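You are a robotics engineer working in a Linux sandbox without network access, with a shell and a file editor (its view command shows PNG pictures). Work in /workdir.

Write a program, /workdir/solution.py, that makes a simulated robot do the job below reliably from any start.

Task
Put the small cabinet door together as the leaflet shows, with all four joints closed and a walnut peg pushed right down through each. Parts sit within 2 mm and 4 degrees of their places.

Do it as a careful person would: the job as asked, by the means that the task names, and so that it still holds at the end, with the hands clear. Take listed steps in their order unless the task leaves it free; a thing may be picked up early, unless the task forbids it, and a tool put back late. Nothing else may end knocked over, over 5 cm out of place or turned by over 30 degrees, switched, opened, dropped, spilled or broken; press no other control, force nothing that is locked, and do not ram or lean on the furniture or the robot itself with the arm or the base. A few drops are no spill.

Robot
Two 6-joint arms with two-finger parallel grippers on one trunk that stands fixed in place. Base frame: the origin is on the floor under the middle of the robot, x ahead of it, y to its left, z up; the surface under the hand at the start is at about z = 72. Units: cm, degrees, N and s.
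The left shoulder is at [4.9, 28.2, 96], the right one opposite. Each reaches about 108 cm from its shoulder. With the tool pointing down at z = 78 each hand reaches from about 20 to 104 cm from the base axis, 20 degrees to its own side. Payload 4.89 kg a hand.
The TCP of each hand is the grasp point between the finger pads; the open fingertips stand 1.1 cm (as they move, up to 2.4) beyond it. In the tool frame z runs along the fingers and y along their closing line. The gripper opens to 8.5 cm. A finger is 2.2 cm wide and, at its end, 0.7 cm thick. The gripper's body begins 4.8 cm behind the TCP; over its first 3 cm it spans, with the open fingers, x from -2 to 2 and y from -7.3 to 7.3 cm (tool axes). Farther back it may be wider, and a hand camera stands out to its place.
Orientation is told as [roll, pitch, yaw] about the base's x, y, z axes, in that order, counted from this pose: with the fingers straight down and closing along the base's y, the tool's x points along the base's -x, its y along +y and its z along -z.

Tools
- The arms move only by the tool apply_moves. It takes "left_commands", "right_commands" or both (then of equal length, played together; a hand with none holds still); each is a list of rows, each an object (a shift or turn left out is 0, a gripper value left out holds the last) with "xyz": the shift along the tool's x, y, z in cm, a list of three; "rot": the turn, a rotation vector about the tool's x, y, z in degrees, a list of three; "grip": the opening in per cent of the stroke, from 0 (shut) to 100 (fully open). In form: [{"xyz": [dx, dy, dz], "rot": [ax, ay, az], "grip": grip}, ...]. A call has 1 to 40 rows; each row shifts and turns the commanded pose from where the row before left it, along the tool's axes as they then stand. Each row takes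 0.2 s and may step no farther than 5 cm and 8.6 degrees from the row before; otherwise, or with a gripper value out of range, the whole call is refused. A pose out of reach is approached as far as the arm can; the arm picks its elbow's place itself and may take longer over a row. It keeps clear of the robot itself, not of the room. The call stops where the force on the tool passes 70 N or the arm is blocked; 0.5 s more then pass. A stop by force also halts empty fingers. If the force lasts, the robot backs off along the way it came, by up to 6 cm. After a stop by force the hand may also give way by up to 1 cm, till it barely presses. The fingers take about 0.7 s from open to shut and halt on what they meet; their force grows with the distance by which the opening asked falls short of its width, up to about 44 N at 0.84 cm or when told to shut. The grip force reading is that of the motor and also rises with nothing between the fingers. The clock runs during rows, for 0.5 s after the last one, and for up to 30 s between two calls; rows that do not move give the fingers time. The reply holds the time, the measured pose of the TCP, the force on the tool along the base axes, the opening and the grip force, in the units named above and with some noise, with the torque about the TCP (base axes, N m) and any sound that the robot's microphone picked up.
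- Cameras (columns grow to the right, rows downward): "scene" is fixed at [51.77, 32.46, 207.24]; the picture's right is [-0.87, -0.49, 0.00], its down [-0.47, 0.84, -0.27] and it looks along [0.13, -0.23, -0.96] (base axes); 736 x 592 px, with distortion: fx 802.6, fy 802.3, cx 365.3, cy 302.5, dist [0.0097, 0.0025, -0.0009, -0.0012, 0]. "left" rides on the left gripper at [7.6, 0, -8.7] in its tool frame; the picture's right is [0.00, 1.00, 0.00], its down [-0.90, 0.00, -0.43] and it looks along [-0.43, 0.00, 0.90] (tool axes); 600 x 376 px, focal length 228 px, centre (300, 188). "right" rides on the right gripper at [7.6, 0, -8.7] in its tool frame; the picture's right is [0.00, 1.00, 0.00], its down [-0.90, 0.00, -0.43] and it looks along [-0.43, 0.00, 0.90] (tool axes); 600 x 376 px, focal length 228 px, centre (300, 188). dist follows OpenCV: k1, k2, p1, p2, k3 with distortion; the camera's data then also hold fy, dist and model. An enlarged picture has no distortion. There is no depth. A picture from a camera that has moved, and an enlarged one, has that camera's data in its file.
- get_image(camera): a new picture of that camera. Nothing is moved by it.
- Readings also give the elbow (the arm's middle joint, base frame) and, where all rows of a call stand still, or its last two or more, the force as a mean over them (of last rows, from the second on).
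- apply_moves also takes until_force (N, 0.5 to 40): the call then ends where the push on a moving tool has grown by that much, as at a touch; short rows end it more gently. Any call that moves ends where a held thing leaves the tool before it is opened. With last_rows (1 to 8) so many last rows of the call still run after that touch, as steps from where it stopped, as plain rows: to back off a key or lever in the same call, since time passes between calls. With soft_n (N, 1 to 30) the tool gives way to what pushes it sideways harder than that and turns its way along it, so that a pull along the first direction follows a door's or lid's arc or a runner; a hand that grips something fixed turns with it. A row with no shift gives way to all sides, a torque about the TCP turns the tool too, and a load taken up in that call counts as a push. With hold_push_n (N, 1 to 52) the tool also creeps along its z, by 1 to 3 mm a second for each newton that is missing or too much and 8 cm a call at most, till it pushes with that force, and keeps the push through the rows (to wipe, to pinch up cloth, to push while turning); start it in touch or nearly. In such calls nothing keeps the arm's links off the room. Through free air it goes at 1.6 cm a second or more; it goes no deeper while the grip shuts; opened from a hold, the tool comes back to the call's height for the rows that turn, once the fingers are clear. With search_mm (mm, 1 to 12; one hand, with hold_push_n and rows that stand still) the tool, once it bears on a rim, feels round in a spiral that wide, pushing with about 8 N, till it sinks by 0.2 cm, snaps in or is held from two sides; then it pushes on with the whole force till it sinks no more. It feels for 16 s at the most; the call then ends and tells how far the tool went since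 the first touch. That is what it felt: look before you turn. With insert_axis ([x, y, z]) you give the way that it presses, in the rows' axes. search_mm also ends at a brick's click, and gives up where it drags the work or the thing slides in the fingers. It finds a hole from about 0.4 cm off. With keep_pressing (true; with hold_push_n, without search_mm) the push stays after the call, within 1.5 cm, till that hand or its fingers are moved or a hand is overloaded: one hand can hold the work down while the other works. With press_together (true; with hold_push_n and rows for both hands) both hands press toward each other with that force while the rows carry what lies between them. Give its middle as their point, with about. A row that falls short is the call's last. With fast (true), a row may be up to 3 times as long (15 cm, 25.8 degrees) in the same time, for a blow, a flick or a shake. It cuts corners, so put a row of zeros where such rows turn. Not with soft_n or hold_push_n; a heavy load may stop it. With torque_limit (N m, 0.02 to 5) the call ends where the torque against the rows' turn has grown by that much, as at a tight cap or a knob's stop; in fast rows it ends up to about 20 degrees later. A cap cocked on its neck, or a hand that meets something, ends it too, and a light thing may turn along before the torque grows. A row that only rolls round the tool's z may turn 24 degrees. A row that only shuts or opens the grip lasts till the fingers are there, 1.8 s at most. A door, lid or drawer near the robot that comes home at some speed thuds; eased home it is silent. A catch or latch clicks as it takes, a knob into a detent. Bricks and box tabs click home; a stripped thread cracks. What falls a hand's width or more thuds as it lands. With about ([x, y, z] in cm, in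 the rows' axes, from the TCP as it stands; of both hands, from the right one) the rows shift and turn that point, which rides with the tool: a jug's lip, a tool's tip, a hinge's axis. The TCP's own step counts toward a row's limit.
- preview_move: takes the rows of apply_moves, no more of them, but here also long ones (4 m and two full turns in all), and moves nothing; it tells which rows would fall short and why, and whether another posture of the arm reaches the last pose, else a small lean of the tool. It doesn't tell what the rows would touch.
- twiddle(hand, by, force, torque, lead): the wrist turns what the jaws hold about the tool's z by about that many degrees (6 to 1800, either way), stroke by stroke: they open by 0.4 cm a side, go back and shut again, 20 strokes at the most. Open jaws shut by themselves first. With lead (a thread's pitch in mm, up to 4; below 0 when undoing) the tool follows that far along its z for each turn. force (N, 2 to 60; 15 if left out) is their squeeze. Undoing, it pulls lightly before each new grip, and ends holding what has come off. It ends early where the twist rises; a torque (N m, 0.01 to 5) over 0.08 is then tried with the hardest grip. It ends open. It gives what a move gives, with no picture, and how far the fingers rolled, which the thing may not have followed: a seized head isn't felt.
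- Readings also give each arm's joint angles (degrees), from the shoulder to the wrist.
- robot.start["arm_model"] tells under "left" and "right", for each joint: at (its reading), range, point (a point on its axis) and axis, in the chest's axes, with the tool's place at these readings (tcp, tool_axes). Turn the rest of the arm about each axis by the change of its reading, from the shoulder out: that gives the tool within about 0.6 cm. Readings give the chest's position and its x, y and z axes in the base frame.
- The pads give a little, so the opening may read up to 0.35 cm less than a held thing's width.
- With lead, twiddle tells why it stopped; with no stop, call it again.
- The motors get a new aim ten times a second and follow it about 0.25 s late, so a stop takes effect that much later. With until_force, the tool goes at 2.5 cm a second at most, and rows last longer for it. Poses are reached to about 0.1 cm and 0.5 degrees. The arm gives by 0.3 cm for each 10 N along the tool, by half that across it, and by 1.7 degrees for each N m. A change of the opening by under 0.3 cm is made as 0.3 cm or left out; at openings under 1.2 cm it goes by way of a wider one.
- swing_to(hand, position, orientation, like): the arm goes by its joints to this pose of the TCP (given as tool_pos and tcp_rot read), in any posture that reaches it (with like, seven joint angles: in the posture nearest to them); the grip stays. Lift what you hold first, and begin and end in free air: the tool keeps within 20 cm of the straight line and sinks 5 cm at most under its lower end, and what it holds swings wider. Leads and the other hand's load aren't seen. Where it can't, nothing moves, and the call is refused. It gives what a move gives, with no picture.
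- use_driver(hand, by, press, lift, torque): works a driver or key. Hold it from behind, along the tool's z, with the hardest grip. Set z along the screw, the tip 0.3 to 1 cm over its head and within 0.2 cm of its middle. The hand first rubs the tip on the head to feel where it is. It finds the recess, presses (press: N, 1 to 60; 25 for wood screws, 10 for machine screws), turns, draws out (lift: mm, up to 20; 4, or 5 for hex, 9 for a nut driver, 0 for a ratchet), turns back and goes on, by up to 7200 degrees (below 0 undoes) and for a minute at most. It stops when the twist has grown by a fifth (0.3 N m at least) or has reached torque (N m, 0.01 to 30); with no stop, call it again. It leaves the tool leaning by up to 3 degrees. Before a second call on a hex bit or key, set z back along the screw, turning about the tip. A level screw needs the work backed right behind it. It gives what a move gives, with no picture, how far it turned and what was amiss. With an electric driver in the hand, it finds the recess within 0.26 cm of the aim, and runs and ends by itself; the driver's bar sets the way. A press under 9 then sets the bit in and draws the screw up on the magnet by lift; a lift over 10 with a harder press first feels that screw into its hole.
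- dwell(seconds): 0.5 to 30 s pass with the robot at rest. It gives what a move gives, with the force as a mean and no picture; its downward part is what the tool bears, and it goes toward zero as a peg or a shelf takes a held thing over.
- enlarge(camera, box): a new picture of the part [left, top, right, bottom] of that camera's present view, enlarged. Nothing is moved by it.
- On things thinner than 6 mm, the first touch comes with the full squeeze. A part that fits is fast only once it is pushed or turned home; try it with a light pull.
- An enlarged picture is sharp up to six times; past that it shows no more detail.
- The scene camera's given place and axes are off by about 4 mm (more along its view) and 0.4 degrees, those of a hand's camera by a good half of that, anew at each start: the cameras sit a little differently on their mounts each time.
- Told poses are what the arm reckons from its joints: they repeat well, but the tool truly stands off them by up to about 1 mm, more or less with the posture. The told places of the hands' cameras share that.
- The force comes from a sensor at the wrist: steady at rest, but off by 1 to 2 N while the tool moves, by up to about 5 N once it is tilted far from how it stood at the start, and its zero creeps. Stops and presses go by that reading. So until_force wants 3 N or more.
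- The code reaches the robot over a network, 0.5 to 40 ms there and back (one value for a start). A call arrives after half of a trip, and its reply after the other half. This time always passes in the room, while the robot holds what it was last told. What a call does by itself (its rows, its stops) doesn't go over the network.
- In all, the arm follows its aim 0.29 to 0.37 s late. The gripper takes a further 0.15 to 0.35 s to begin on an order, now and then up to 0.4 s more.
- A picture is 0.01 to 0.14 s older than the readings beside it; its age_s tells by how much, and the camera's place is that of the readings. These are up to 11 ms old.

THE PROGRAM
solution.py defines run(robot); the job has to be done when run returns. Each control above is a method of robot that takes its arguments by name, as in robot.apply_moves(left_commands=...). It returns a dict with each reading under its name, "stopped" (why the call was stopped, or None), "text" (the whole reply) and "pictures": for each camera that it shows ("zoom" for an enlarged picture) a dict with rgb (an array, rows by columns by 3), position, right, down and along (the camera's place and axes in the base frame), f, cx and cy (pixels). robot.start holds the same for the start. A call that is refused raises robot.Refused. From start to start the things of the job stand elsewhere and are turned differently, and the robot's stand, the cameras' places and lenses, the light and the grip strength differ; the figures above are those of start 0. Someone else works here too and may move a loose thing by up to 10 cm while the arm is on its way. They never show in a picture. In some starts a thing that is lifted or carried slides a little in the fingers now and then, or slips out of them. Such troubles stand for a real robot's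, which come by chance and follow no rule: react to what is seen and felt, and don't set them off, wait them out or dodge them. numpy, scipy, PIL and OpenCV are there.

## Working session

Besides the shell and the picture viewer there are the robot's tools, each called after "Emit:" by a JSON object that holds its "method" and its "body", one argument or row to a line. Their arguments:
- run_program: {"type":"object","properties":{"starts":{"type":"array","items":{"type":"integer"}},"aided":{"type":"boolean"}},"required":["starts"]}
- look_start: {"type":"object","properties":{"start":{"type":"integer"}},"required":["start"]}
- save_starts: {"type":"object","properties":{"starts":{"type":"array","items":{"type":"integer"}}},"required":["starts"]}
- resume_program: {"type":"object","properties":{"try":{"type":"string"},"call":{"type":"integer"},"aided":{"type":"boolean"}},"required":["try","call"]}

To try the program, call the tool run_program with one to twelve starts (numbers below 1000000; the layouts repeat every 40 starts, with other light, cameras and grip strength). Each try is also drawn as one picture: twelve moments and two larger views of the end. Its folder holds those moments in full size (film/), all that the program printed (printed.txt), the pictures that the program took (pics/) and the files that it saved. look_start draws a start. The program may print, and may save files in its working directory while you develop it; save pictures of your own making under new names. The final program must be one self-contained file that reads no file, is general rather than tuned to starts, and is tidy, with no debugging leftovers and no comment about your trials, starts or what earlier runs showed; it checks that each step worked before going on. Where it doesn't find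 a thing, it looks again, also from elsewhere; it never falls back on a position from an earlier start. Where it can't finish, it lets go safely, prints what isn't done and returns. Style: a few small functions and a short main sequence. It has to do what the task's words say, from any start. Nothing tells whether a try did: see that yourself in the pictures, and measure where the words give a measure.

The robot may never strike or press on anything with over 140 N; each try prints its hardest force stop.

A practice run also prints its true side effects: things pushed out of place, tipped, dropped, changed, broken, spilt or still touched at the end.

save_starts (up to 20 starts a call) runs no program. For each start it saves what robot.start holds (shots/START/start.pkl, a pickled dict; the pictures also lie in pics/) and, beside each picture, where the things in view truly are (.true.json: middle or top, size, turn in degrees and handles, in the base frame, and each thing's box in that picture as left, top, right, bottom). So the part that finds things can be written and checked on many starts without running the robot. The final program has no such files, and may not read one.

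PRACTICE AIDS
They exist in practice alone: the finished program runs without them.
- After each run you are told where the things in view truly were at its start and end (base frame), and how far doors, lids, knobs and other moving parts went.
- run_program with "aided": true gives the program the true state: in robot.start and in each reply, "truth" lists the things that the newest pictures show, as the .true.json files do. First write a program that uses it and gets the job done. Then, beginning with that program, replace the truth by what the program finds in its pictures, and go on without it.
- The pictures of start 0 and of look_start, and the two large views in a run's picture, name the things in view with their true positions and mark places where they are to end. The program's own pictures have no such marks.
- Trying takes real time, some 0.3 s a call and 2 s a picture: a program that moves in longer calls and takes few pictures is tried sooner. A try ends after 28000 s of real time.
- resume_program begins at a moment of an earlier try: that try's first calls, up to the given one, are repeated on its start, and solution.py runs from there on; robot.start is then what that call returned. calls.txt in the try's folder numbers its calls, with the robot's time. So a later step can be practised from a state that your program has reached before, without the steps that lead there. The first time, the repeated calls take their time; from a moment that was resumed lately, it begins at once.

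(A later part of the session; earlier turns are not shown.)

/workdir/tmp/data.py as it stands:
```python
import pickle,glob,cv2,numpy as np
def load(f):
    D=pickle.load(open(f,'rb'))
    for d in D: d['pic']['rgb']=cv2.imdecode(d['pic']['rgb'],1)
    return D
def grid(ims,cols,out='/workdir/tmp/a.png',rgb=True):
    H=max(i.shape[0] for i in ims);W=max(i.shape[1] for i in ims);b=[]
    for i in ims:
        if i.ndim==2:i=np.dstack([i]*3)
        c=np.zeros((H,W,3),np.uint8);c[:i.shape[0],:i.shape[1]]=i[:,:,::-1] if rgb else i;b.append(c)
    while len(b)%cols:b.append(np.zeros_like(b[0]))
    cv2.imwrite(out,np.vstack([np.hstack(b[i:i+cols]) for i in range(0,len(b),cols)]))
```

```bash
cd /workdir; cat src/f_bench.py
```

```text
# ---------------------------------------------------------------- the bench, and getting about over it

TOP = spanned((0, 200), (-150, 150), (0, BENCH - 0.2))      # a little low, since fingertips may all but touch it
WALL_AND_SHELF = [spanned((-90, 90), (39, 60), (0, 90)), spanned((-52, 52), (21, 40), (55, 70)),
                  spanned((-52, 52), (31, 40), (43, 55))]
STEEP = ((0, 17), (0, 28), (-15, 36), (-25, 46), (-38, 58))     # the hand's pitch, and the lean of its gaze
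SLANTED = ((0, 40), (-15, 45), (-30, 52))


class Bench:
    def __init__(self, robot):
        self.hands = [Hand(robot, "left"), Hand(robot, "right")]
        self.fence = self.leaflet = None
        self.loose = []             # parts, pegs and the peg block
        self.door = []              # the parts that are fitted, in their order
        self.pegs = {}              # the pegs that are set, by joint
        self.pressed = set()        # the joints whose pegs were felt to be right down

    def things(self):
        fixed = [thing for thing in (self.fence, self.leaflet) if thing]
        return fixed + self.door + list(self.pegs.values()) + self.loose

    def obstacles(self, *leave_out):
        solids = [TOP] + solids_of(self.things(), *leave_out)
        if self.leaflet:
            solids += placed(self.fence.pose, WALL_AND_SHELF)
            solids += [(pose, half + 0.7) for pose, half in solids_of([self.leaflet])]
        return solids

    def at_fence(self):
        """The place of the first stile."""
        return frame(z=0.9 - FENCE.half[2]) @ self.fence.pose @ frame(y=-FENCE.half[1] - STILE.half[1])

    def origin(self):
        return self.door[0].pose if self.door else self.at_fence()


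def nearest_hand(bench, pose):
    return min(bench.hands, key=lambda hand: apart(hand.rest, pose))


def raised(pose, height):
    return frame(z=max(0, height - pose[2, 3])) @ pose


def way_is_free(hand, way, obstacles):
    poses = [pose for a, b in zip(way, way[1:]) for pose in [a] + hand.between(a, b, 2.0)]
    if not all(hand.reaches(pose, 81.2, 174) for pose in poses[1:]):
        return False
    load = solids_of([hand.load]) if hand.load else []
    return clearance([s for pose in poses for s in hand.solids(pose, hand.opening) + placed(pose, load)],
                     obstacles) > 1.2


def travel(bench, hand, goal):
    """Go to the goal by the lowest free way, and feel the way down to it. Returns whether it met something."""
    for other in bench.hands:
        if other is not hand and bench.leaflet and goal is not hand.rest and apart(other.pose, other.rest) > 1:
            travel(bench, other, other.rest)
    obstacles = bench.obstacles()
    for out, back, height in itertools.product((0, 16), (0, 16), (76, 78, 80, 82, 85, 89, 95)):
        start, end = raised(hand.pose, height), raised(goal, height)
        way = [start] + [frame(x=-d) @ p for d, p in ((out, start), (back, end)) if d] + [end]
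        if way_is_free(hand, way, obstacles):
            if hand.move(*way):
                raise Setback("the hand was stopped on its way")
            return end[2, 3] > goal[2, 3] and hand.move(goal, step=0.3, until_force=5)
    raise Setback("there is no free way for the hand")


def fits(hand, pose, opening, obstacles, margin):
    return hand.reaches(pose) and clearance(hand.solids(pose, opening), obstacles) > margin


def viewpoint(bench, hand, target, yaw, distance, gazes=STEEP, turns=(0, 30, -30, 60, -60, 100, -100, 140, -140, 180)):
    """A pose from which the hand's camera sees the target, facing as near to the yaw as it can."""
    obstacles = bench.obstacles()
    for turn, (pitch, lean) in itertools.product(turns, gazes):
        eye = frame(*target, yaw + turn, -lean) @ frame(z=distance, pitch=lean + pitch)
        pose = eye @ frame(*-CAMERA)
        if fits(hand, pose, WIDE, obstacles, 1.6) and not hidden([target], eye[:3, 3], solids_of([bench.leaflet]))[0]:
            return pose
    return None


def look(bench, hand, pose, points=None):
    if pose is None:
        raise Setback("there is no place to look from")
    travel(bench, hand, pose)
    hand.grip(WIDE)
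    return hand.picture(points)


def outline(things, margin):
    return np.vstack([apply(thing.pose, CORNERS * (thing.shape.half + margin)) for thing in things])


def survey(bench):
    """Find everything that is loose, from above and, once the fence is known, from closer by as well."""
    pictures = []
    for hand in bench.hands:
        pictures += [look(bench, hand, frame(57, 20 * hand.sign, 109)),
                     look(bench, hand, frame(68, 20 * hand.sign, 107, pitch=-25))]
        for spot in ((-30, -16), (-24, 6), (-4, -8)) if bench.leaflet else ():
            target = apply(bench.fence.pose, (spot[0] * hand.sign, spot[1], 0))
            pose = viewpoint(bench, hand, target, hand.arm(frame(*target))[0], 36, STEEP[1:], (0, 30, -30))
            pictures += [look(bench, hand, pose)] if pose is not None else []
    fence = find_fence(pictures)
    leaflet = fence and find_leaflet(pictures, fence)
    if not leaflet:
        raise Setback("the fence or the leaflet is not to be seen")
    bench.fence, bench.leaflet, bench.loose = fence, leaflet, []
    allowed = region(fence.pose, (-59, 59), (-34, 34))
    for shape in [slot.shape for slot in SLOTS[len(bench.door):]] + [PANEL] + [PEG] * (4 - len(bench.pegs)):
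        finder = find_peg if shape is PEG else functools.partial(find_part, shape)
        thing = finder(pictures, bench.things(), allowed)
        bench.loose += [thing] if thing else []
    note_survey(bench)


def is_there(thing, pictures, solids):
    """Whether the thing's material shows out to its ends."""
    spots = np.vstack([CORNERS[1::2] * (half - (0.5, 0.5, 0)) for _, half in thing.shape.solids])
    if thing.shape is PEG:
        spots = [(0, 0, -0.9), (0, 0, 0), (0, 0, 0.9)]
    points, values = apply(thing.pose, spots), []
    for picture in pictures:
        values += list(likeness(picture.at(points), thing.shape.material)[picture.shows(points, solids)])
    note('there', thing.shape.name, np.array(values))
    return len(values) > 1 and np.mean(np.array(values) > 0.3) > 0.7


def track(bench, thing, pictures, doubt):
    """Bring the thing's pose up to date. Returns whether it is about where it was thought to be."""
    solids = solids_of(bench.things(), thing)
    freedom = peg_freedom(thing.pose) if thing.shape is PEG else FLAT * (1, 1, 1, 1, 1, 6 / thing.shape.half.max())
    pose, support = fit(thing.shape, thing.pose, pictures, doubt * freedom, solids)
    note('track', thing.shape.name, support, offset(pose, thing.pose))
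    if support < 0.4 or not is_there(Thing(thing.shape, pose), pictures, solids):
        return False
    thing.pose = pose
    return True


def calibrate(bench, hand):
    """Find how the camera sits on its mount from views of one part from both sides and two heights."""
    parts = [thing for thing in bench.loose if thing.shape is not PEG]
    parts.sort(key=lambda part: apart(part.pose, hand.rest) - 8 * part.shape.half.max())
    for part, skew in itertools.product(parts, (0, 25, -25, 50, -50)):
        stations = [part.pose @ frame(yaw=turn + skew) @ frame(1, side, height) for turn, side, height in
                    ((90, 0, 26), (90, 6, 10), (90, -6, 10), (-90, 6, 10), (-90, -6, 10), (-90, 0, 26))]
        if all(fits(hand, pose, WIDE, bench.obstacles(), 1.6) for pose in stations):
            views = [(look(bench, hand, pose, outline([part], 1.5)), hand.pose) for pose in stations]
            hand.mount = mount_correction(part, views, solids_of(bench.things(), part))
            return
    raise Setback("there is no part to check the camera on")


def mount_correction(part, views, solids):
    """The shift and turn of the camera that makes all views, each (picture, hand's pose), agree on the part."""
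    seen = []
    for picture, hand in views:
        pose = fit(part.shape, part.pose, [picture], 0.4 * FLAT, solids)[0]
        pose, support = fit(part.shape, pose, [picture], (0.15, 0.15, 0.3, 0.5, 0.5, 0.5), solids)
        note('view', support, (inverse(part.pose) @ pose)[:3, 3])
        points, across = visible_edges(part.shape, pose, picture, solids)
        seen.append((picture, hand, points, across, picture.project(apply(pose, points))))

    def mount(values):
        return frame(*CAMERA) @ frame(*values[:6]) @ frame(*-CAMERA)

    def misfit(values):
        pose = part.pose @ frame(values[6], values[7], 0, values[8])
        errors = [((picture.project(apply(hand @ inverse(hand @ mount(values)) @ pose, points)) - pixels) * across).sum(1)
                  for picture, hand, points, across, pixels in seen]
        return np.concatenate([*errors, values[:6] * (4, 4, 4, 10, 10, 10)])

    result = least_squares(misfit, np.zeros(9))
    error = np.sqrt(np.mean(result.fun ** 2))
    note('mount', part.shape.name, result.x, error)
    if error > 1.0:
        raise Setback("the views of the %s do not agree" % part.shape.name)
    return mount(result.x)
```

```bash
cd /workdir; cat src/g_handle.py
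```

```text
# ---------------------------------------------------------------- picking and placing

Grasp = collections.namedtuple("Grasp", "cost pose width opening")      # pose: the hand's, in the thing's frame


def corner_drop(pitch):
    """How far a corner of the fingertips lies below their middle when the hand leans."""
    return 1.1 * abs(np.sin(np.radians(pitch)))


def part_grasps(shape):
    """Grasps across the part's width: deep, upright and in the middle at best."""
    width, length = sorted(2 * shape.solids[0][1][:2])
    spots = [0] + [side * share * (length / 2 - 1.2) for share in (0.4, 0.8) for side in (-1, 1)]
    depths = [(0.35, 2.0, 0), (0.35, 0.9, 1)] + [(0.85, 0.6, 2), (1.35, 1.2, 4), (1.35, 0.5, 5)] * (shape is not PANEL)
    pitches = (0, -12, 12, -25, 25, -35, 35)
    for spot, turn, pitch, (height, play, cost) in itertools.product(spots, (0, 180), pitches, depths):
        tips = frame(spot, 0, height - 0.9 + corner_drop(pitch) * (height < 0.5 or 0.5), turn, pitch)
        yield Grasp(cost + 0.4 * abs(spot) + abs(pitch) / 8 + (pitch > 0),
                    frame(yaw=90 * (shape is RAIL)) @ tips @ frame(z=fingertip(width)), width, width + play)


def peg_grasps(pose):
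    """Grasps by the peg's top. One that lies is taken aslant, so that a quarter turn stands it up."""
    lift = frame(z=fingertip(0.95))
    if upright(pose):
        return [Grasp(abs(pitch) / 6 + (opening < 3), frame(0, 0, 0.4 + corner_drop(pitch) / 2, turn, pitch) @ lift,
                      0.95, opening)
                for turn in range(0, 360, 30) for pitch in (0, -12, -25, -36, -45, 36, 50) for opening in (3.0, 1.8)]
    return [Grasp((65 - pitch) / 6, frame(roll=end) @ frame(-0.42, 0, 0.9, pitch=pitch) @ frame(x=1.1) @ lift, 0.95, 2.6)
            for end in (0, 180) for pitch in (65, 58)]


def strain(hand, pose):
    """A small cost for a long reach and a twisted wrist."""
    return np.linalg.norm(pose[:3, 3] - hand.shoulder) / 25 + (hand.arm(pose)[1] / 140) ** 2


def holds(bench, thing, *ignored):
    """The ways (cost, hand, grasp) to take the thing where it is, the best first."""
    obstacles = bench.obstacles(thing, *ignored)
    grasps = peg_grasps(thing.pose) if thing.shape is PEG else part_grasps(thing.shape)
    ways = [(grasp.cost + strain(hand, thing.pose @ grasp.pose), hand, grasp)
            for grasp, hand in itertools.product(grasps, bench.hands)
            if fits(hand, thing.pose @ grasp.pose, grasp.opening, obstacles, 0.08 + 0.05 * grasp.opening / grasp.width)]
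    return sorted(ways, key=lambda way: way[0])


def plan(bench, thing, goals, ways):
    """The best (hand, grasp, goal) to bring the thing to one of the goals, or None."""
    obstacles = bench.obstacles(thing)
    choices = [(cost + strain(hand, goal @ grasp.pose), hand, grasp, goal)
               for (cost, hand, grasp), goal in itertools.product(ways, goals)]
    for _, hand, grasp, goal in sorted(choices, key=lambda choice: choice[0]):
        if hand.reaches(goal @ grasp.pose, 79) and fits(hand, goal @ grasp.pose, grasp.width + RELEASE, obstacles, 0.1):
            return hand, grasp, goal
    return None


def find_again(bench, hand, thing, yaw, doubt=0.25):
    """Look closely at the thing from where it is about to be taken."""
    pose = viewpoint(bench, hand, thing.pose[:3, 3], yaw, 16 + 0.6 * thing.shape.half.max())
    if not track(bench, thing, [look(bench, hand, pose, outline([thing], 6 * doubt))], doubt):
        raise Setback("the %s is not where it was" % thing.shape.name)


def settle(hand, goal):
    for _ in range(2):
        miss = inverse(goal) @ hand.pose
        if np.linalg.norm(miss[:3, 3]) > 0.05 or abs(miss[:3, :3] - np.eye(3)).max() > 0.005:
            hand.move(goal, until_force=5)
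    note('settled', (inverse(goal) @ hand.pose)[:3, 3], offset(hand.pose, goal)[2])


def take(bench, hand, thing, grasp):
    goal = thing.pose @ grasp.pose
    hand.grip(grasp.opening)
    if travel(bench, hand, goal) and hand.pose[2, 3] > goal[2, 3] + 0.25:
        raise Setback("the fingers met something on the way to the %s" % thing.shape.name)
    settle(hand, goal)
    hand.grip(0)
    note('took', thing.shape.name, hand.opening)
    if abs(hand.opening - grasp.width + 0.1) > 0.3:
        hand.grip(grasp.opening)
        raise Setback("the fingers missed the %s" % thing.shape.name)
    miss = inverse(goal) @ hand.pose
    centred = goal @ frame(y=miss[1, 3], yaw=yaw_of(miss)) @ inverse(grasp.pose)
    if thing.shape is PEG:
        centred = centred @ frame(yaw=yaw_of(grasp.pose))
    hand.load, hand.pickup = Thing(thing.shape, inverse(hand.pose) @ centred), centred
    bench.loose.remove(thing)


def check_load(hand):
    if hand.opening < 2 * hand.load.shape.half[:2].min() - 0.45:
        name, hand.load = hand.load.shape.name, None
        raise Setback("the %s slipped out of the fingers" % name)


def see_load(hand, picture):
    """Find how the held thing lies in the fingers: as it was taken, or slid between the pads."""
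    shape, axes = hand.load.shape, abs(hand.load.pose[:3, :3].T)
    fits = [fit(shape, hand.pose @ hand.load.pose, [picture], np.r_[axes @ shift, axes @ turn])
            for shift, turn in (((0.15, 0.08, 0.02), (0.3, 0.3, 0.1)),
                                ((0.5, 0.08, 0.4), (0.3, 15 / shape.half.max(), 0.1)))]
    for p, s in fits: note('held', shape.name, s, (inverse(hand.pose) @ p)[:3, 3] - hand.load.pose[:3, 3], Rotation.from_matrix((inverse(hand.pose @ hand.load.pose) @ p)[:3, :3]).as_rotvec(degrees=True), picture.n)
    pose, support = fits[shape is not PEG and fits[1][1] > fits[0][1] + 0.12]
    if support < 0.3:
        raise Setback("the %s does not lie well in the fingers" % shape.name)
    hand.load.pose = inverse(hand.pose) @ pose


def let_go(bench, hand, thing):
    """Open the fingers and enter the thing where it has been left."""
    pose = hand.pose @ hand.load.pose
    thing.pose, hand.load = frame(*pose[:2, 3], BENCH + thing.shape.half[2], yaw_of(pose)), None
    bench.loose.append(thing)
    hand.grip(hand.opening + RELEASE)


def fetch(bench, thing, hand, grasp, goal):
    """Take the thing. Returns the goal, turned as the hand has come to hold a round thing."""
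    note('FETCH', thing.shape.name, hand.side, 'cost', grasp.cost, thing.pose[:2, 3], '->', goal[:2, 3])
    find_again(bench, hand, thing, yaw_of(thing.pose @ grasp.pose))
    take(bench, hand, thing, grasp)
    return goal @ frame(yaw=yaw_of(grasp.pose) * (thing.shape is PEG))


def carry(bench, thing, hand, grasp, goal):
    goal = fetch(bench, thing, hand, grasp, goal)
    travel(bench, hand, frame(z=1.5) @ goal @ inverse(hand.load.pose))
    check_load(hand)
    see_load(hand, hand.picture(outline([Thing(thing.shape, hand.pose @ hand.load.pose)], 1.2)))
    down = goal @ inverse(hand.load.pose)
    hand.move(frame(z=1.2) @ down, frame(z=0.03) @ down, step=0.3, until_force=5)
    check_load(hand)
    let_go(bench, hand, thing)


WORKSPACE = spanned((-15, 15), (-18, 2), (-1, 3))


def free_spots(bench, thing):
    """Poses on the bare bench, clear of the door's place and of other things, the nearest first."""
    taken = solids_of(bench.things(), thing) + placed(bench.at_fence(), [WORKSPACE])
    turns = (0,) if thing.shape is PEG else (0, 30, -30, 60, -60, 90)
    spots = [frame(*apply(bench.at_fence(), (x, y, 0))[:2], BENCH + thing.shape.half[2], yaw_of(thing.pose) + turn)
             for x in range(-45, 46, 3) for y in range(-27, 1, 3) for turn in turns]
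    spots.sort(key=lambda spot: apart(spot, thing.pose) + abs(offset(spot, thing.pose)[2]) / 20)
    for margin, spot in itertools.product((3.2, 2.2), spots):
        corners = apply(inverse(bench.fence.pose) @ spot, CORNERS * thing.shape.half)
        if (corners[:, 1].min() > -32.5 and apart(spot, thing.pose) > 4
                and any(hand.reaches(frame(*spot[:3, 3], 0), 76) for hand in bench.hands)
                and clearance(placed(spot, thing.shape.solids), taken) > margin):
            yield spot


def alike(shape, pose):
    """The poses in which a thing of that shape looks the same."""
    if shape is PEG:
        return [pose @ frame(yaw=turn, roll=end) for turn in range(0, 360, 30) for end in (0, 180)]
    return [pose, pose @ frame(yaw=180)] if shape is PANEL else [pose]


def direct_plan(bench, thing, goal):
    ways = [way for way in holds(bench, thing) if way[2].cost < 6] if upright(thing.pose) else []
    return plan(bench, thing, alike(thing.shape, goal), ways)


def shift(bench, thing, onward=None):
    """Carry the thing to a free spot, best one from which it can go onward. Returns whether that could be done."""
    ways, choice = holds(bench, thing)[:24], None
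    for spot in itertools.islice(free_spots(bench, thing), 150 * bool(ways)):
        option = plan(bench, thing, alike(PEG if thing.shape is PEG else PANEL, spot), ways)
        choice = option or choice
        if option and (onward is None or direct_plan(bench, Thing(thing.shape, spot), onward)):
            break
    if choice:
        carry(bench, thing, *choice)
    return bool(choice)


def free_slides(bench, part):
    """Shifts along the bench by which the part touches nothing and ends in the open."""
    others = solids_of(bench.things(), part)
    gap = min(1.0, clearance(solids_of([part]), others) - 0.05)
    for length, angle in itertools.product((5, 9, 13, 17), np.radians(np.arange(0, 360, 15))):
        way = [frame(d * np.cos(angle), d * np.sin(angle)) for d in range(1, length + 1, 2)]
        swept = [placed(step @ part.pose, part.shape.solids) for step in way]
        if clearance(swept[-1], others) > 2.2 and clearance(sum(swept, []), others) > gap:
            yield way[-1]


def drag(bench, part):
    """Draw the part nearer with the fingertips pressed on its top. Returns whether there was a way to do so."""
    hand, obstacles = nearest_hand(bench, part.pose), bench.obstacles(part)
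    slides = sorted(free_slides(bench, part), key=lambda slide: apart(slide @ part.pose, frame(*hand.shoulder)))
    heading = hand.arm(part.pose)[0]
    for slide, pitch in itertools.product(slides, (-15, -25, -33, -40, -47)):
        touch = frame(*-0.7 * unit(slide[:2, 3]), 0.9, heading, pitch) @ frame(1.1, 0, fingertip(0))
        start = frame(*part.pose[:3, 3]) @ touch
        if all(fits(hand, pose, 0, obstacles, 0.4) for pose in (start, slide @ start)):
            note('DRAG', part.shape.name, hand.side, pitch, part.pose[:2, 3], slide[:2, 3])
            find_again(bench, hand, part, heading)
            hand.grip(0)
            start = frame(*part.pose[:3, 3]) @ touch
            travel(bench, hand, frame(z=-0.2) @ start)
            hand.move(frame(z=-0.35) @ start, slide @ frame(z=-0.35) @ start, step=0.5, until_force=35)
            note('dragged', hand.force, hand.pose[:3, 3] - (slide @ start)[:3, 3])
            part.pose = frame(*(hand.pose - start)[:2, 3]) @ part.pose
            hand.move(frame(z=3) @ hand.pose)
            find_again(bench, hand, part, heading, 0.7)
            return True
    return False


def set_aside(bench, thing, onward=None):
    """Move the thing into the open; if it is hemmed in, move a neighbour instead."""
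    gaps = {other: clearance(solids_of([other]), solids_of([thing])) for other in bench.loose}
    near = [other for other in sorted(gaps, key=gaps.get) if other is not thing and other.shape is not BLOCK and gaps[other] < 8]
    if shift(bench, thing, onward):
        return
    if thing.shape is not PEG and not holds(bench, thing, *near) and drag(bench, thing):
        return
    if not any(shift(bench, other) for other in near):
        raise Setback("the %s cannot be moved" % thing.shape.name)


def plan_for(bench, thing, goal):
    """A plan to bring the thing to the goal; it is set down in the open first if need be."""
    for _ in range(6):
        choice = direct_plan(bench, thing, goal)
        if choice:
            return choice
        set_aside(bench, thing, goal)
    raise Setback("no way is found to bring the %s to its place" % thing.shape.name)
```

```bash
cd /workdir; cat src/h_door.py src/i_pegs.py src/j_main.py; cat tmp/z_notes.py tmp/mk.sh tmp/lg.sh tmp/sub.py
```

```text
# ---------------------------------------------------------------- the door

# A part is put down `entry` cm short of its place, slid in the fingers until `held` cm short, then pushed home.
Slot = collections.namedtuple("Slot", "name shape pose entry held")
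SLOTS = [Slot("first stile", STILE, frame(), 3.0, None),
         Slot("left rail", RAIL, frame(-9.6, -4), 3.8, -0.3),
         Slot("right rail", RAIL, frame(9.6, -4, yaw=180), 3.8, -0.3),
         Slot("panel", PANEL, frame(0, -4), 9.0, 2.7),
         Slot("second stile", STILE, frame(0, -8, yaw=180), 3.9, 1.75)]
JOINTS = [(stile, hole) for stile in (0, 4) for hole in STILE_HOLES]
DOOR_AREA = spanned((-14.5, 14.5), (-12.5, 1.7), (-1, 3))


def place_of(bench, slot, short=0.0):
    return bench.origin() @ frame(y=-short) @ slot.pose


def misplacement(bench, slot, part):
    """How far the part is to the side of its place, short of it, and turned."""
    x, y, yaw = offset(part.pose, bench.origin()) - offset(slot.pose, np.eye(4))
    return x, -y, wrap(yaw, 180 if slot.shape is PANEL else 360)


def in_lane(bench, slot, part):
    side, short, turn = misplacement(bench, slot, part)
    return abs(side) < 1.5 and -0.5 < short < slot.entry + 1.5 and abs(turn) < 8


def clear_way(bench, slot, part):
    """Set aside whatever lies where the door will be, or in the lane by which the part goes in."""
    half = slot.shape.half + (2.7 if slot.shape is RAIL else 1.5, 3.0, 1)
    way = placed(bench.origin(), [DOOR_AREA]) + [(place_of(bench, slot, slot.entry), half)]
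    for _ in range(12):
        blockers = [thing for thing in bench.loose if thing is not part and thing.shape is not BLOCK
                    and clearance(solids_of([thing]), way) < 0]
        if not blockers:
            return
        set_aside(bench, min(blockers, key=lambda thing: thing.shape is not PEG))


def groove_darkness(rail, picture, solids):
    return darkness(rail, [(1.9, y, 0.1) for y in (-1.6, -0.8, 0, 0.8, 1.6)], [(0, 0, 0.5), (0, 0, -0.7)],
                    [picture], solids)


def find_groove(bench, rail):
    """Look at a rail's sides and turn its pose so that the groove faces +x."""
    for _ in range(2):
        seen = {}
        for turn in (0, 180):
            yaw = yaw_of(rail.pose) + turn + 180
            views = [(hand, viewpoint(bench, hand, rail.pose[:3, 3], yaw, 20, SLANTED, (0, 25, -25, 45, -45)))
                     for hand in sorted(bench.hands, key=lambda hand: apart(hand.rest, rail.pose))]
            for hand, pose in [view for view in views if view[1] is not None][:1]:
                picture = look(bench, hand, pose, outline([rail], 1.5))
                if not track(bench, rail, [picture], 0.25):
                    raise Setback("the rail is not where it was")
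                seen[turn] = groove_darkness(rail.pose @ frame(yaw=turn), picture, solids_of(bench.things(), rail))
        note('groove', seen)
        lead = seen.get(0, 0.15) - seen.get(180, 0.15)
        if abs(lead) > 0.12:
            rail.pose = rail.pose @ frame(yaw=180 * (lead < 0))
            return
        set_aside(bench, rail)
    raise Setback("the rail's groove is not to be seen")


def inspect(bench, hand, part=None):
    """Look at the door, and at the part that lies before it. A part that has left the door counts as loose again."""
    unseen = bench.door + [part] * bool(part)
    points = outline(unseen + [Thing(STILE, bench.origin())], 1.2)
    target = (points.min(0) + points.max(0)) / 2
    for turn in (90, 45, 135):
        picture = look(bench, hand, viewpoint(bench, hand, target, yaw_of(bench.origin()) + turn, 24), points)
        unseen = [thing for thing in unseen if not track(bench, thing, [picture], 0.3 if thing is part else 0.2)]
        if not unseen:
            note_door(bench, part)
            return picture
    if unseen[0] is not part and not bench.pegs:
        del bench.door[bench.door.index(unseen[0]):]
    raise Setback("a %s of the door is not where it was" % unseen[0].shape.name)


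def slide_in(bench, slot, part):
    """Line the part up with its joints and slide it into them along the bench."""
    twin = min(alike(slot.shape, np.eye(4)), key=lambda t: abs(offset(part.pose, place_of(bench, slot) @ t)[2]))
    ways = [way for way in holds(bench, part) if abs(way[2].pose[:2, 3]).max() < 1.3]
    choice = plan(bench, part, [place_of(bench, slot, slot.held) @ twin], ways)
    if not choice:
        raise Setback("the fingers cannot get at the %s" % slot.name)
    hand, grasp, _ = choice
    inspect(bench, hand, part)
    take(bench, hand, part, grasp)
    entry, near, end = (place_of(bench, slot, short) @ twin @ inverse(hand.load.pose)
                        for short in (slot.entry, slot.entry - 0.8, slot.held))
    hand.move(entry, step=0.4, until_force=25)
    hand.move(near, step=0.4, until_force=5)
    settle(hand, near)
    hand.move(end, step=0.15, until_force=12)
    note('slid', slot.name, hand.side, grasp.cost, (inverse(end) @ hand.pose)[:3, 3], hand.force)
    check_load(hand)
    let_go(bench, hand, part)


def push(bench, slot, part, side=0.0):
    """Push the part toward the fence with the sides of the fingers, until it stops."""
    opening = 0.0 if slot.shape is RAIL or side else 8.0
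    rear = bench.origin() @ frame(*offset(part.pose, bench.origin())[:2]) @ frame(side, -slot.shape.half[1])
    distance = misplacement(bench, slot, part)[1] - 0.08
    if slot.shape is not PANEL:         # the panel floats in its grooves, all else goes as far as it can
        distance += 0.7 - offset(bench.origin(), bench.at_fence())[1]
    for pitch, hand in itertools.product((0, -10, -20), sorted(bench.hands, key=lambda h: apart(h.rest, rear))):
        start, end = (rear @ frame(0, y - 1.1, -0.6 - pitch / 55, 90, pitch) @ frame(z=fingertip(opening))
                      for y in (-0.8, distance))
        if fits(hand, start, opening, bench.obstacles(), 0.2) and hand.reaches(end):
            hand.move(raised(hand.pose, 80))
            hand.grip(opening)
            if travel(bench, hand, start):
                raise Setback("the fingers met something behind the %s" % slot.name)
            hand.move(end, step=0.12, until_force=14)
            moved = min(offset(hand.pose, start)[0] - 0.8, misplacement(bench, slot, part)[1])
            note('pushed', slot.name, hand.side, pitch, offset(hand.pose, end), hand.force)
            part.pose = bench.origin() @ frame(y=max(moved, 0)) @ inverse(bench.origin()) @ part.pose
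            hand.move(hand.pose @ frame(x=-0.7))
            return hand
    raise Setback("the fingers cannot get behind the %s" % slot.name)


def seated(bench, slot, part):
    side, short, turn = misplacement(bench, slot, part)
    if slot is SLOTS[0]:
        return len(bench.door) > 1 or abs(offset(part.pose, bench.at_fence())[1:] / (0.25, 1.5)).max() < 1
    return np.hypot(side, short) < (0.19 if slot.shape is PANEL else 0.1) and abs(turn) < (2 if slot.shape is RAIL else 0.7)


def close_joints(bench, hand):
    """Push until all parts so far are seen to sit in their places."""
    for attempt in range(4):
        inspect(bench, hand)
        unseated = [(slot, part) for slot, part in zip(SLOTS, bench.door) if not seated(bench, slot, part)]
        if not unseated:
            return
        if len(bench.door) == len(SLOTS):
            turn = misplacement(bench, SLOTS[-1], bench.door[-1])[2]
            hand = push(bench, SLOTS[-1], bench.door[-1], -9.6 * np.sign(turn) * (attempt > 0))
        else:
            hand = push(bench, *unseated[0])
    if not bench.pegs:
        bench.door.pop()
    raise Setback("the %s does not go home" % unseated[0][0].name)


def choose(bench, shape, place):
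    things = [thing for thing in bench.loose if thing.shape is shape]
    if not things:
        raise Setback("no loose %s is to be seen" % shape.name)
    return min(things, key=lambda thing: apart(thing.pose, place) + 100 * (not upright(thing.pose)))


def fit_part(bench, slot):
    note('SLOT', slot.name, LOG['time'])
    part = choose(bench, slot.shape, place_of(bench, slot, slot.entry))
    clear_way(bench, slot, part)
    if slot.shape is RAIL:
        find_groove(bench, part)
    if not in_lane(bench, slot, part):
        carry(bench, part, *plan_for(bench, part, place_of(bench, slot, slot.entry)))
    hand = nearest_hand(bench, part.pose)
    if slot.held is None:
        inspect(bench, hand, part)
    else:
        slide_in(bench, slot, part)
        if misplacement(bench, slot, part)[1] > slot.held + 0.6:
            raise Setback("the %s does not enter" % slot.name)
    if slot.shape is not RAIL:
        hand = push(bench, slot, part)
    bench.loose.remove(part)
    bench.door.append(part)
    close_joints(bench, hand)


# ---------------------------------------------------------------- the pegs

HOLE_FLOOR = BENCH + 0.3


def peg_place(bench, joint):
    """The pose of a peg that is pushed right down through the joint."""
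    stile, hole = JOINTS[joint]
    return frame(*apply(bench.door[stile].pose, hole)[:2], HOLE_FLOOR + PEG.half[2])


def aim_peg(bench, hand, joint, goal):
    """See the held peg and the hole in one picture; return the hand's pose with the peg right down in the hole."""
    stile = bench.door[JOINTS[joint][0]]
    picture = hand.picture(np.vstack([outline([Thing(PEG, hand.pose @ hand.load.pose)], 0.8),
                                      outline([Thing(PEG, goal)], (2.5, 2.5, 0))]))
    see_load(hand, picture)
    held = Thing(PEG, hand.pose @ hand.load.pose)
    pose, support = fit(STILE, stile.pose, [picture], (0.1, 0.1, 0, 0, 0, 0.1), solids_of(bench.things() + [held], stile))
    note('hole', support, offset(pose, stile.pose))
    return frame(*apply(pose, JOINTS[joint][1])[:2], goal[2, 3], yaw_of(held.pose)) @ inverse(hand.load.pose)


def sink_peg(hand, down):
    """Lower the peg into its hole by feel. Returns whether it got into the tenon."""
    hand.move(frame(z=1.9) @ down, until_force=5)
    settle(hand, frame(z=1.9) @ down)
    hand.move(frame(z=-0.2) @ down, step=0.1, until_force=6)
    note('sunk', hand.pose[:3, 3] - down[:3, 3], hand.force)
    if 0.2 < hand.pose[2, 3] - down[2, 3] < 1.2:
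        hand.move(frame(z=-0.2) @ down, step=0.1, until_force=22)
        note('sunk harder', hand.pose[:3, 3] - down[:3, 3], hand.force)
    return hand.pose[2, 3] - down[2, 3] < 0.8


def press_peg(bench, joint):
    """Press on the peg's top with shut fingers, and feel that it is right down."""
    top = frame(z=PEG.half[2]) @ peg_place(bench, joint)
    obstacles = bench.obstacles(bench.pegs[joint])
    for pitch, hand in itertools.product((0, -12, -25), sorted(bench.hands, key=lambda h: apart(h.pose, top))):
        touch = top @ frame(yaw=hand.arm(top)[0], pitch=pitch) @ frame(z=fingertip(0))
        if fits(hand, touch, 0, obstacles, 0.5):
            break
    else:
        raise Setback("the fingers cannot get at a peg")
    travel(bench, hand, frame(z=2) @ touch)
    hand.grip(0)
    for force in (18, 40):
        hand.move(frame(z=-force / 18) @ touch, step=0.12, until_force=force)
        height = hand.pose[2, 3] - touch[2, 3]
        note('pressed', pitch, height, hand.force)
        if height < 0.2:
            break
    hand.move(frame(z=2) @ touch)
    if height < -0.5:
        del bench.pegs[joint]
    if not -0.5 < height < 0.3:
        raise Setback("a peg is not right down in its hole")
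    bench.pressed.add(joint)


def set_peg(bench, joint):
    note('PEG', joint, LOG['time'])
    peg = choose(bench, PEG, peg_place(bench, joint))
    hand, grasp, goal = plan_for(bench, peg, peg_place(bench, joint))
    goal = fetch(bench, peg, hand, grasp, goal)
    for _ in range(3):
        travel(bench, hand, goal @ frame(1.3, 0, 2.8) @ inverse(hand.load.pose))
        check_load(hand)
        if sink_peg(hand, aim_peg(bench, hand, joint, goal)):
            break
    else:
        raise Setback("a peg does not enter its hole")
    check_load(hand)
    let_go(bench, hand, peg)
    bench.loose.remove(peg)
    peg.pose, bench.pegs[joint] = peg_place(bench, joint), peg


# ---------------------------------------------------------------- the job

def free_hands(bench):
    """Put back whatever is held and lift the hands off the bench."""
    for hand in bench.hands:
        if hand.load and hand.opening > 0.5:
            with contextlib.suppress(Setback):
                travel(bench, hand, frame(z=1) @ hand.pickup @ inverse(hand.load.pose))
            height = (hand.pose @ hand.load.pose)[2, 3] - hand.pickup[2, 3]
            hand.move(frame(z=-height) @ hand.pose, step=0.3, until_force=5)
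            hand.grip(hand.opening + RELEASE)
        hand.load = None
        hand.move(raised(hand.pose, 83))


def build(bench):
    if not all(hand.mount is not None for hand in bench.hands):
        survey(bench)
        for hand in bench.hands:
            if hand.mount is None:
                calibrate(bench, hand)
    if bench.door:
        inspect(bench, nearest_hand(bench, bench.origin()))
    survey(bench)
    while len(bench.door) < len(SLOTS):
        fit_part(bench, SLOTS[len(bench.door)])
    for joint in range(len(JOINTS)):
        if joint not in bench.pegs:
            set_peg(bench, joint)
        if joint not in bench.pressed:
            press_peg(bench, joint)
    close_joints(bench, nearest_hand(bench, bench.origin()))


def run(robot):
    bench = Bench(robot)
    for _ in range(ATTEMPTS):
        try:
            build(bench)
            print("The door is together and pegged.")
            break
        except Setback as setback:
            print("Setback:", setback)
            free_hands(bench)
    for hand in bench.hands:
        travel(bench, hand, hand.rest)
def note(*a): print('   .',*[round(float(x),2) if isinstance(x,(float,np.floating)) else x for x in a])
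def note_reply(hand,reply):
    if reply['stopped']: print('      STOP',hand.side,reply['stopped'][:70],hand.pose[:3,3],hand.force)
    if 'reach' in reply['text']: print('      REACH',[l for l in reply['text'].split('\n') if 'reach' in l])
    extra=[l for l in reply['text'].split('\n') if any(w in l for w in ('sound','heard','thud','click','slip','left the'))]
    if extra: print('      TEXT',extra)
    LOG['time']=reply['time']
LOG={'pics':[],'time':0}
def note_picture(hand,data,picture):
    d=dict(data);d['rgb']=cv2.imencode('.png',d['rgb'])[1]
    LOG['pics'].append(dict(side=hand.side,H=hand.pose,opening=hand.opening,mount=hand.mount,pic=d,truth=LOG.get('truth'),time=LOG['time']))
    picture.n=len(LOG['pics'])-1
np.set_printoptions(precision=2,suppress=True,linewidth=200)
NAMES={'stile':'stile','rail':'rail','panel':'panel','peg':'walnut','peg block':'block'}
def true_error(t):
    T=[o for o in LOG.get('all',{}).values() if NAMES.get(t.shape.name,'?') in o['name']]
    if not T: return ''
    o=min(T,key=lambda o:np.hypot(*(o['centre'][:2]-t.pose[:2,3])))
    return np.r_[t.pose[:3,3]-o['centre'],wrap(yaw_of(t.pose)-o['yaw'],360 if t.shape is STILE else 180)*(t.shape is not PEG)]
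def note_survey(bench):
    print('SURVEY fence',bench.fence.pose[:2,3],round(yaw_of(bench.fence.pose),2),'leaflet',offset(bench.leaflet.pose,bench.fence.pose))
    for t in bench.loose: print('     ',t.shape.name,t.pose[:3,3],round(yaw_of(t.pose)),true_error(t))
    LOG['all']={}
def note_door(bench,part):
    print('   DOOR',offset(bench.origin(),bench.at_fence()),*[np.array(misplacement(bench,s,p)) for s,p in zip(SLOTS,bench.door+[part]*bool(part))][(1 if bench.door else 0):])
class Spy:
    def __init__(s,r): s.r=r;s.start=r.start;s.Refused=r.Refused
    def __getattr__(s,k):
        def f(**kw):
            out=getattr(s.r,k)(**kw)
            if k=='enlarge' and 'truth' in out:
                LOG['truth']=out['truth'];LOG.setdefault('all',{}).update({(o['name'],tuple(o['centre'])):o for o in out['truth']})
            return out
        return f
#!/bin/bash
cd /workdir; cat src/*.py tmp/z_notes.py "$@" tmp/z_wrap.py > solution.py; python3 -m pyflakes solution.py 2>/dev/null | head; python3 -c "import solution"; rm -rf __pycache__
#!/bin/bash
grep -v -E '^   \. (there|fence|leaflet|stile|rail|panel|peg|view) ' /workdir/runs/$1/log.txt | grep -v -E '^      (stile|rail|panel|peg)' | cut -c1-170
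def sub(f,a,b):
    f='/workdir/'+f;s=open(f).read();assert s.count(a)==1,(f,a,s.count(a));open(f,'w').write(s.replace(a,b))
def cut(f,a,b,new):
    f='/workdir/'+f;s=open(f).read();i=s.index(a);j=s.index(b,i+1) if b else len(s);open(f,'w').write(s[:i]+new+s[j:])
```

```bash
cd /workdir; ls runs; cat tmp/z_wrap.py; cat tmp/lib.py; cat tmp/v.py; cat tmp/sim.py
```

```text
002_start1
004_start0
005_start0
006_start3
007_start13
008_start0
008_start10
008_start17
008_start21
008_start5
008_start7
009_start1
009_start12
009_start16
009_start18
009_start2
009_start22
009_start23
009_start26
009_start27
009_start3
009_start8
009_start9
010_start12
011_start1
011_start13
011_start17
012_start13
013_start13
013_start4
014_start1
014_start13
014_start5
015_start1
016_start0
016_start22
016_start26
016_start9
017_start13
017_start7
018_start13
018_start7
019_start10
019_start11
019_start12
019_start14
019_start15
019_start16
019_start2
019_start3
019_start4
019_start6
019_start7
019_start8
_run=run
def run(robot):
    import pickle,time
    t=time.process_time()
    import contextlib
    try:
        with open('log.txt','w') as f, contextlib.redirect_stdout(f): _run(Spy(robot))
    finally:
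        print(''.join(l for l in open('log.txt') if l[:3] in('Set','The','Not')),end='')
        print('cpu',time.process_time()-t,'pictures',len(LOG['pics']),'time',LOG['time'])
        pickle.dump(LOG['pics'],open('data.pkl','wb'))
import glob,sys
sys.path.insert(0,'/workdir/tmp')
for _f in sorted(glob.glob('/workdir/src/*.py')): exec(compile(open(_f).read(),_f,'exec'),globals())
from data import load,grid
import pickle
np.set_printoptions(precision=2,suppress=True,linewidth=200)
def hpose(d): p=d['pose']; return frame(p[0],p[1],p[2],p[5],p[4],p[3])
def draw(rgb,pic,things,scale=1,gam=.7,solids=()):
    im=(255*(rgb/255.)**gam).astype('u1')
    im=cv2.resize(im,None,fx=scale,fy=scale,interpolation=cv2.INTER_CUBIC)
    for t in things:
        e=t.shape.edges;eye=apply(inverse(t.pose),pic.eye);v=unit(eye-e[:,:3]);a=(v*e[:,6:9]).sum(1)>0;b=(v*e[:,9:12]).sum(1)>0
        k=np.where(e[:,12]>0,a^b,a|b);P=apply(t.pose,e[k,:3])
        if t.shape is not PEG: P=P[~hidden(P,pic.eye,solids_of([t]))]
        P=P[pic.shows(P,solids)]
        for u in (pic.project(P)+.5)*scale-.5: cv2.circle(im,(int(round(u[0]*16)),int(round(u[1]*16))),10,(0,255,255),-1,cv2.LINE_AA,4)
    return im
exec(open('/workdir/tmp/z_notes.py').read())
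def pic_of(d,mount='own'):
    m=d['mount'] if isinstance(mount,str) else mount
    H=d['H'];return Picture(d['pic'],np.eye(4) if m is None else H@m@inverse(H),placed(H,finger_solids(d['opening'])))
from lib import *
D=load(f'runs/{sys.argv[1]}/data.pkl')
ims=[]
for i in map(int,sys.argv[2:]):
    im=(255*(D[i]['pic']['rgb']/255.)**.7).astype('u1').copy();cv2.putText(im,f"{i} t={D[i]['time']}",(5,20),0,.6,(255,0,0),2);ims.append(im)
grid(ims,min(3,len(ims)))
exec(open('/workdir/tmp/lib.py').read())
import time,io,traceback
LAY=pickle.load(open('tmp/layouts.pkl','rb'))
SH={'door stile':STILE,'door rail':RAIL,'raised panel':PANEL,'walnut peg':PEG,'peg block':BLOCK}
def layout(s):
    f,l,T=LAY[s%30];r=np.random.default_rng(s)
    th=[Thing(SH[o['name']],frame(*o['centre'],o['yaw'])) for o in T if o['name'] in SH]
    fence,leaf=Thing(FENCE,f),Thing(LEAFLET,l)
    if s>=30:   # scatter further
        for t in r.permutation(th):
            if t.shape is BLOCK or t.pose[2,3]>74: continue
            for k in range(50):
                d=r.uniform(0,10);a=r.uniform(0,7)
                p=frame(t.pose[0,3]+d*np.cos(a),t.pose[1,3]+d*np.sin(a),t.pose[2,3],r.uniform(-180,180))
                c=apply(inverse(f)@p,CORNERS*t.shape.half)
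                if clearance(placed(p,t.shape.solids),solids_of(th+[fence,leaf],t))>1.5 and c[:,1].min()>-33 and np.hypot(*p[:2,3])<max(100,np.hypot(*t.pose[:2,3])) and (inverse(l)@p)[1,3]<max(-6,(inverse(l)@t.pose)[1,3]):
                    t.pose=p;break
    return fence,leaf,th
class R:
    class Refused(Exception):pass
    def __init__(s,n): s.start=pickle.load(open(f'shots/{n%30}/start.pkl','rb'))
def send(self,rows,**o):
    W['calls']+=1
    for r in rows:
        if 'grip' in r:
            self.opening=r['grip']*WIDE/100
            if r['grip']==0 and W.get('w'): self.opening=W.pop('w')
        else:
            m=np.eye(4);m[:3,3]=TOOL_AXES*r['xyz'];m[:3,:3]=Rotation.from_rotvec(TOOL_AXES*r['rot'],degrees=True).as_matrix()
            self.pose=self.pose@m
            if not self.reaches(self.pose,81.4,175): W['far']+=1
    return False
Hand.send=send
class P: n=0
def picture(self,points=None): W['pics']+=1;return P()
Hand.picture=picture
_take=take
def take(bench,hand,thing,grasp): W['w']=grasp.width;W['takes']+=1;_take(bench,hand,thing,grasp)
def see_load(h,p):pass
def track(bench,t,p,d):
    if t.shape is RAIL and (t in bench.door or True) and bench.door:
        x,y,yaw=offset(t.pose,bench.origin())
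        if abs(abs(x)-9.6)<.1 and -4<y<-3.6: t.pose=bench.origin()@frame(x,-4,0,yaw)
    if t.shape is PANEL and t in bench.door: t.pose=place_of(bench,SLOTS[3])
    return True
def find_fence(p): return W['fence']
def find_leaflet(p,f): return W['leaf']
def find_part(shape,p,known,a):
    c=[t for t in W['things'] if t not in known and (t.shape is shape or shape is PANEL and t.shape is BLOCK)]
    return c[0] if c else None
def find_peg(p,known,a): return find_part(PEG,p,known,a)
def mount_correction(*a): return np.eye(4)
def groove_darkness(rail,p,s):
    t=min((t for t in W['things'] if t.shape is RAIL),key=lambda t:apart(t.pose,rail))
    return .4 if abs(offset(rail,t.pose)[2])<90 else -.08
def aim_peg(bench,hand,joint,goal): return goal@inverse(hand.load.pose)
_pp=press_peg
def press_peg(bench,joint):
    try:_pp(bench,joint)
    except Setback as e:
        if 'right down' not in str(e): raise
    bench.pegs[joint]=[t for t in W['things'] if t.shape is PEG and apart(t.pose,peg_place(bench,joint))<.5][0];bench.pressed.add(joint)
def note_survey(b):pass
def note_door(b,p):pass
def one(s,verbose=False):
    global W
    f,l,th=layout(s);W=dict(fence=f,leaf=l,things=th,calls=0,pics=0,far=0,takes=0)
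    o=io.StringIO();t=time.time()
    with contextlib.redirect_stdout(o):
        try: run(R(s))
        except Exception: traceback.print_exc(file=o)
    L=o.getvalue().split('\n')
    print(s,'OK' if any('together' in x for x in L) else 'FAIL',{k:W[k] for k in('calls','pics','far','takes')},round(time.time()-t),dict(collections.Counter(x for x in L if x[:3] in('Set','Tra','Not'))),flush=True)
    if verbose: print(o.getvalue())
ATTEMPTS=4
if __name__=='__main__':
    a=[int(x) for x in sys.argv[1:]]
    if len(a)==1: one(a[0],True)
    else:
        for s in range(*a): one(s)
```

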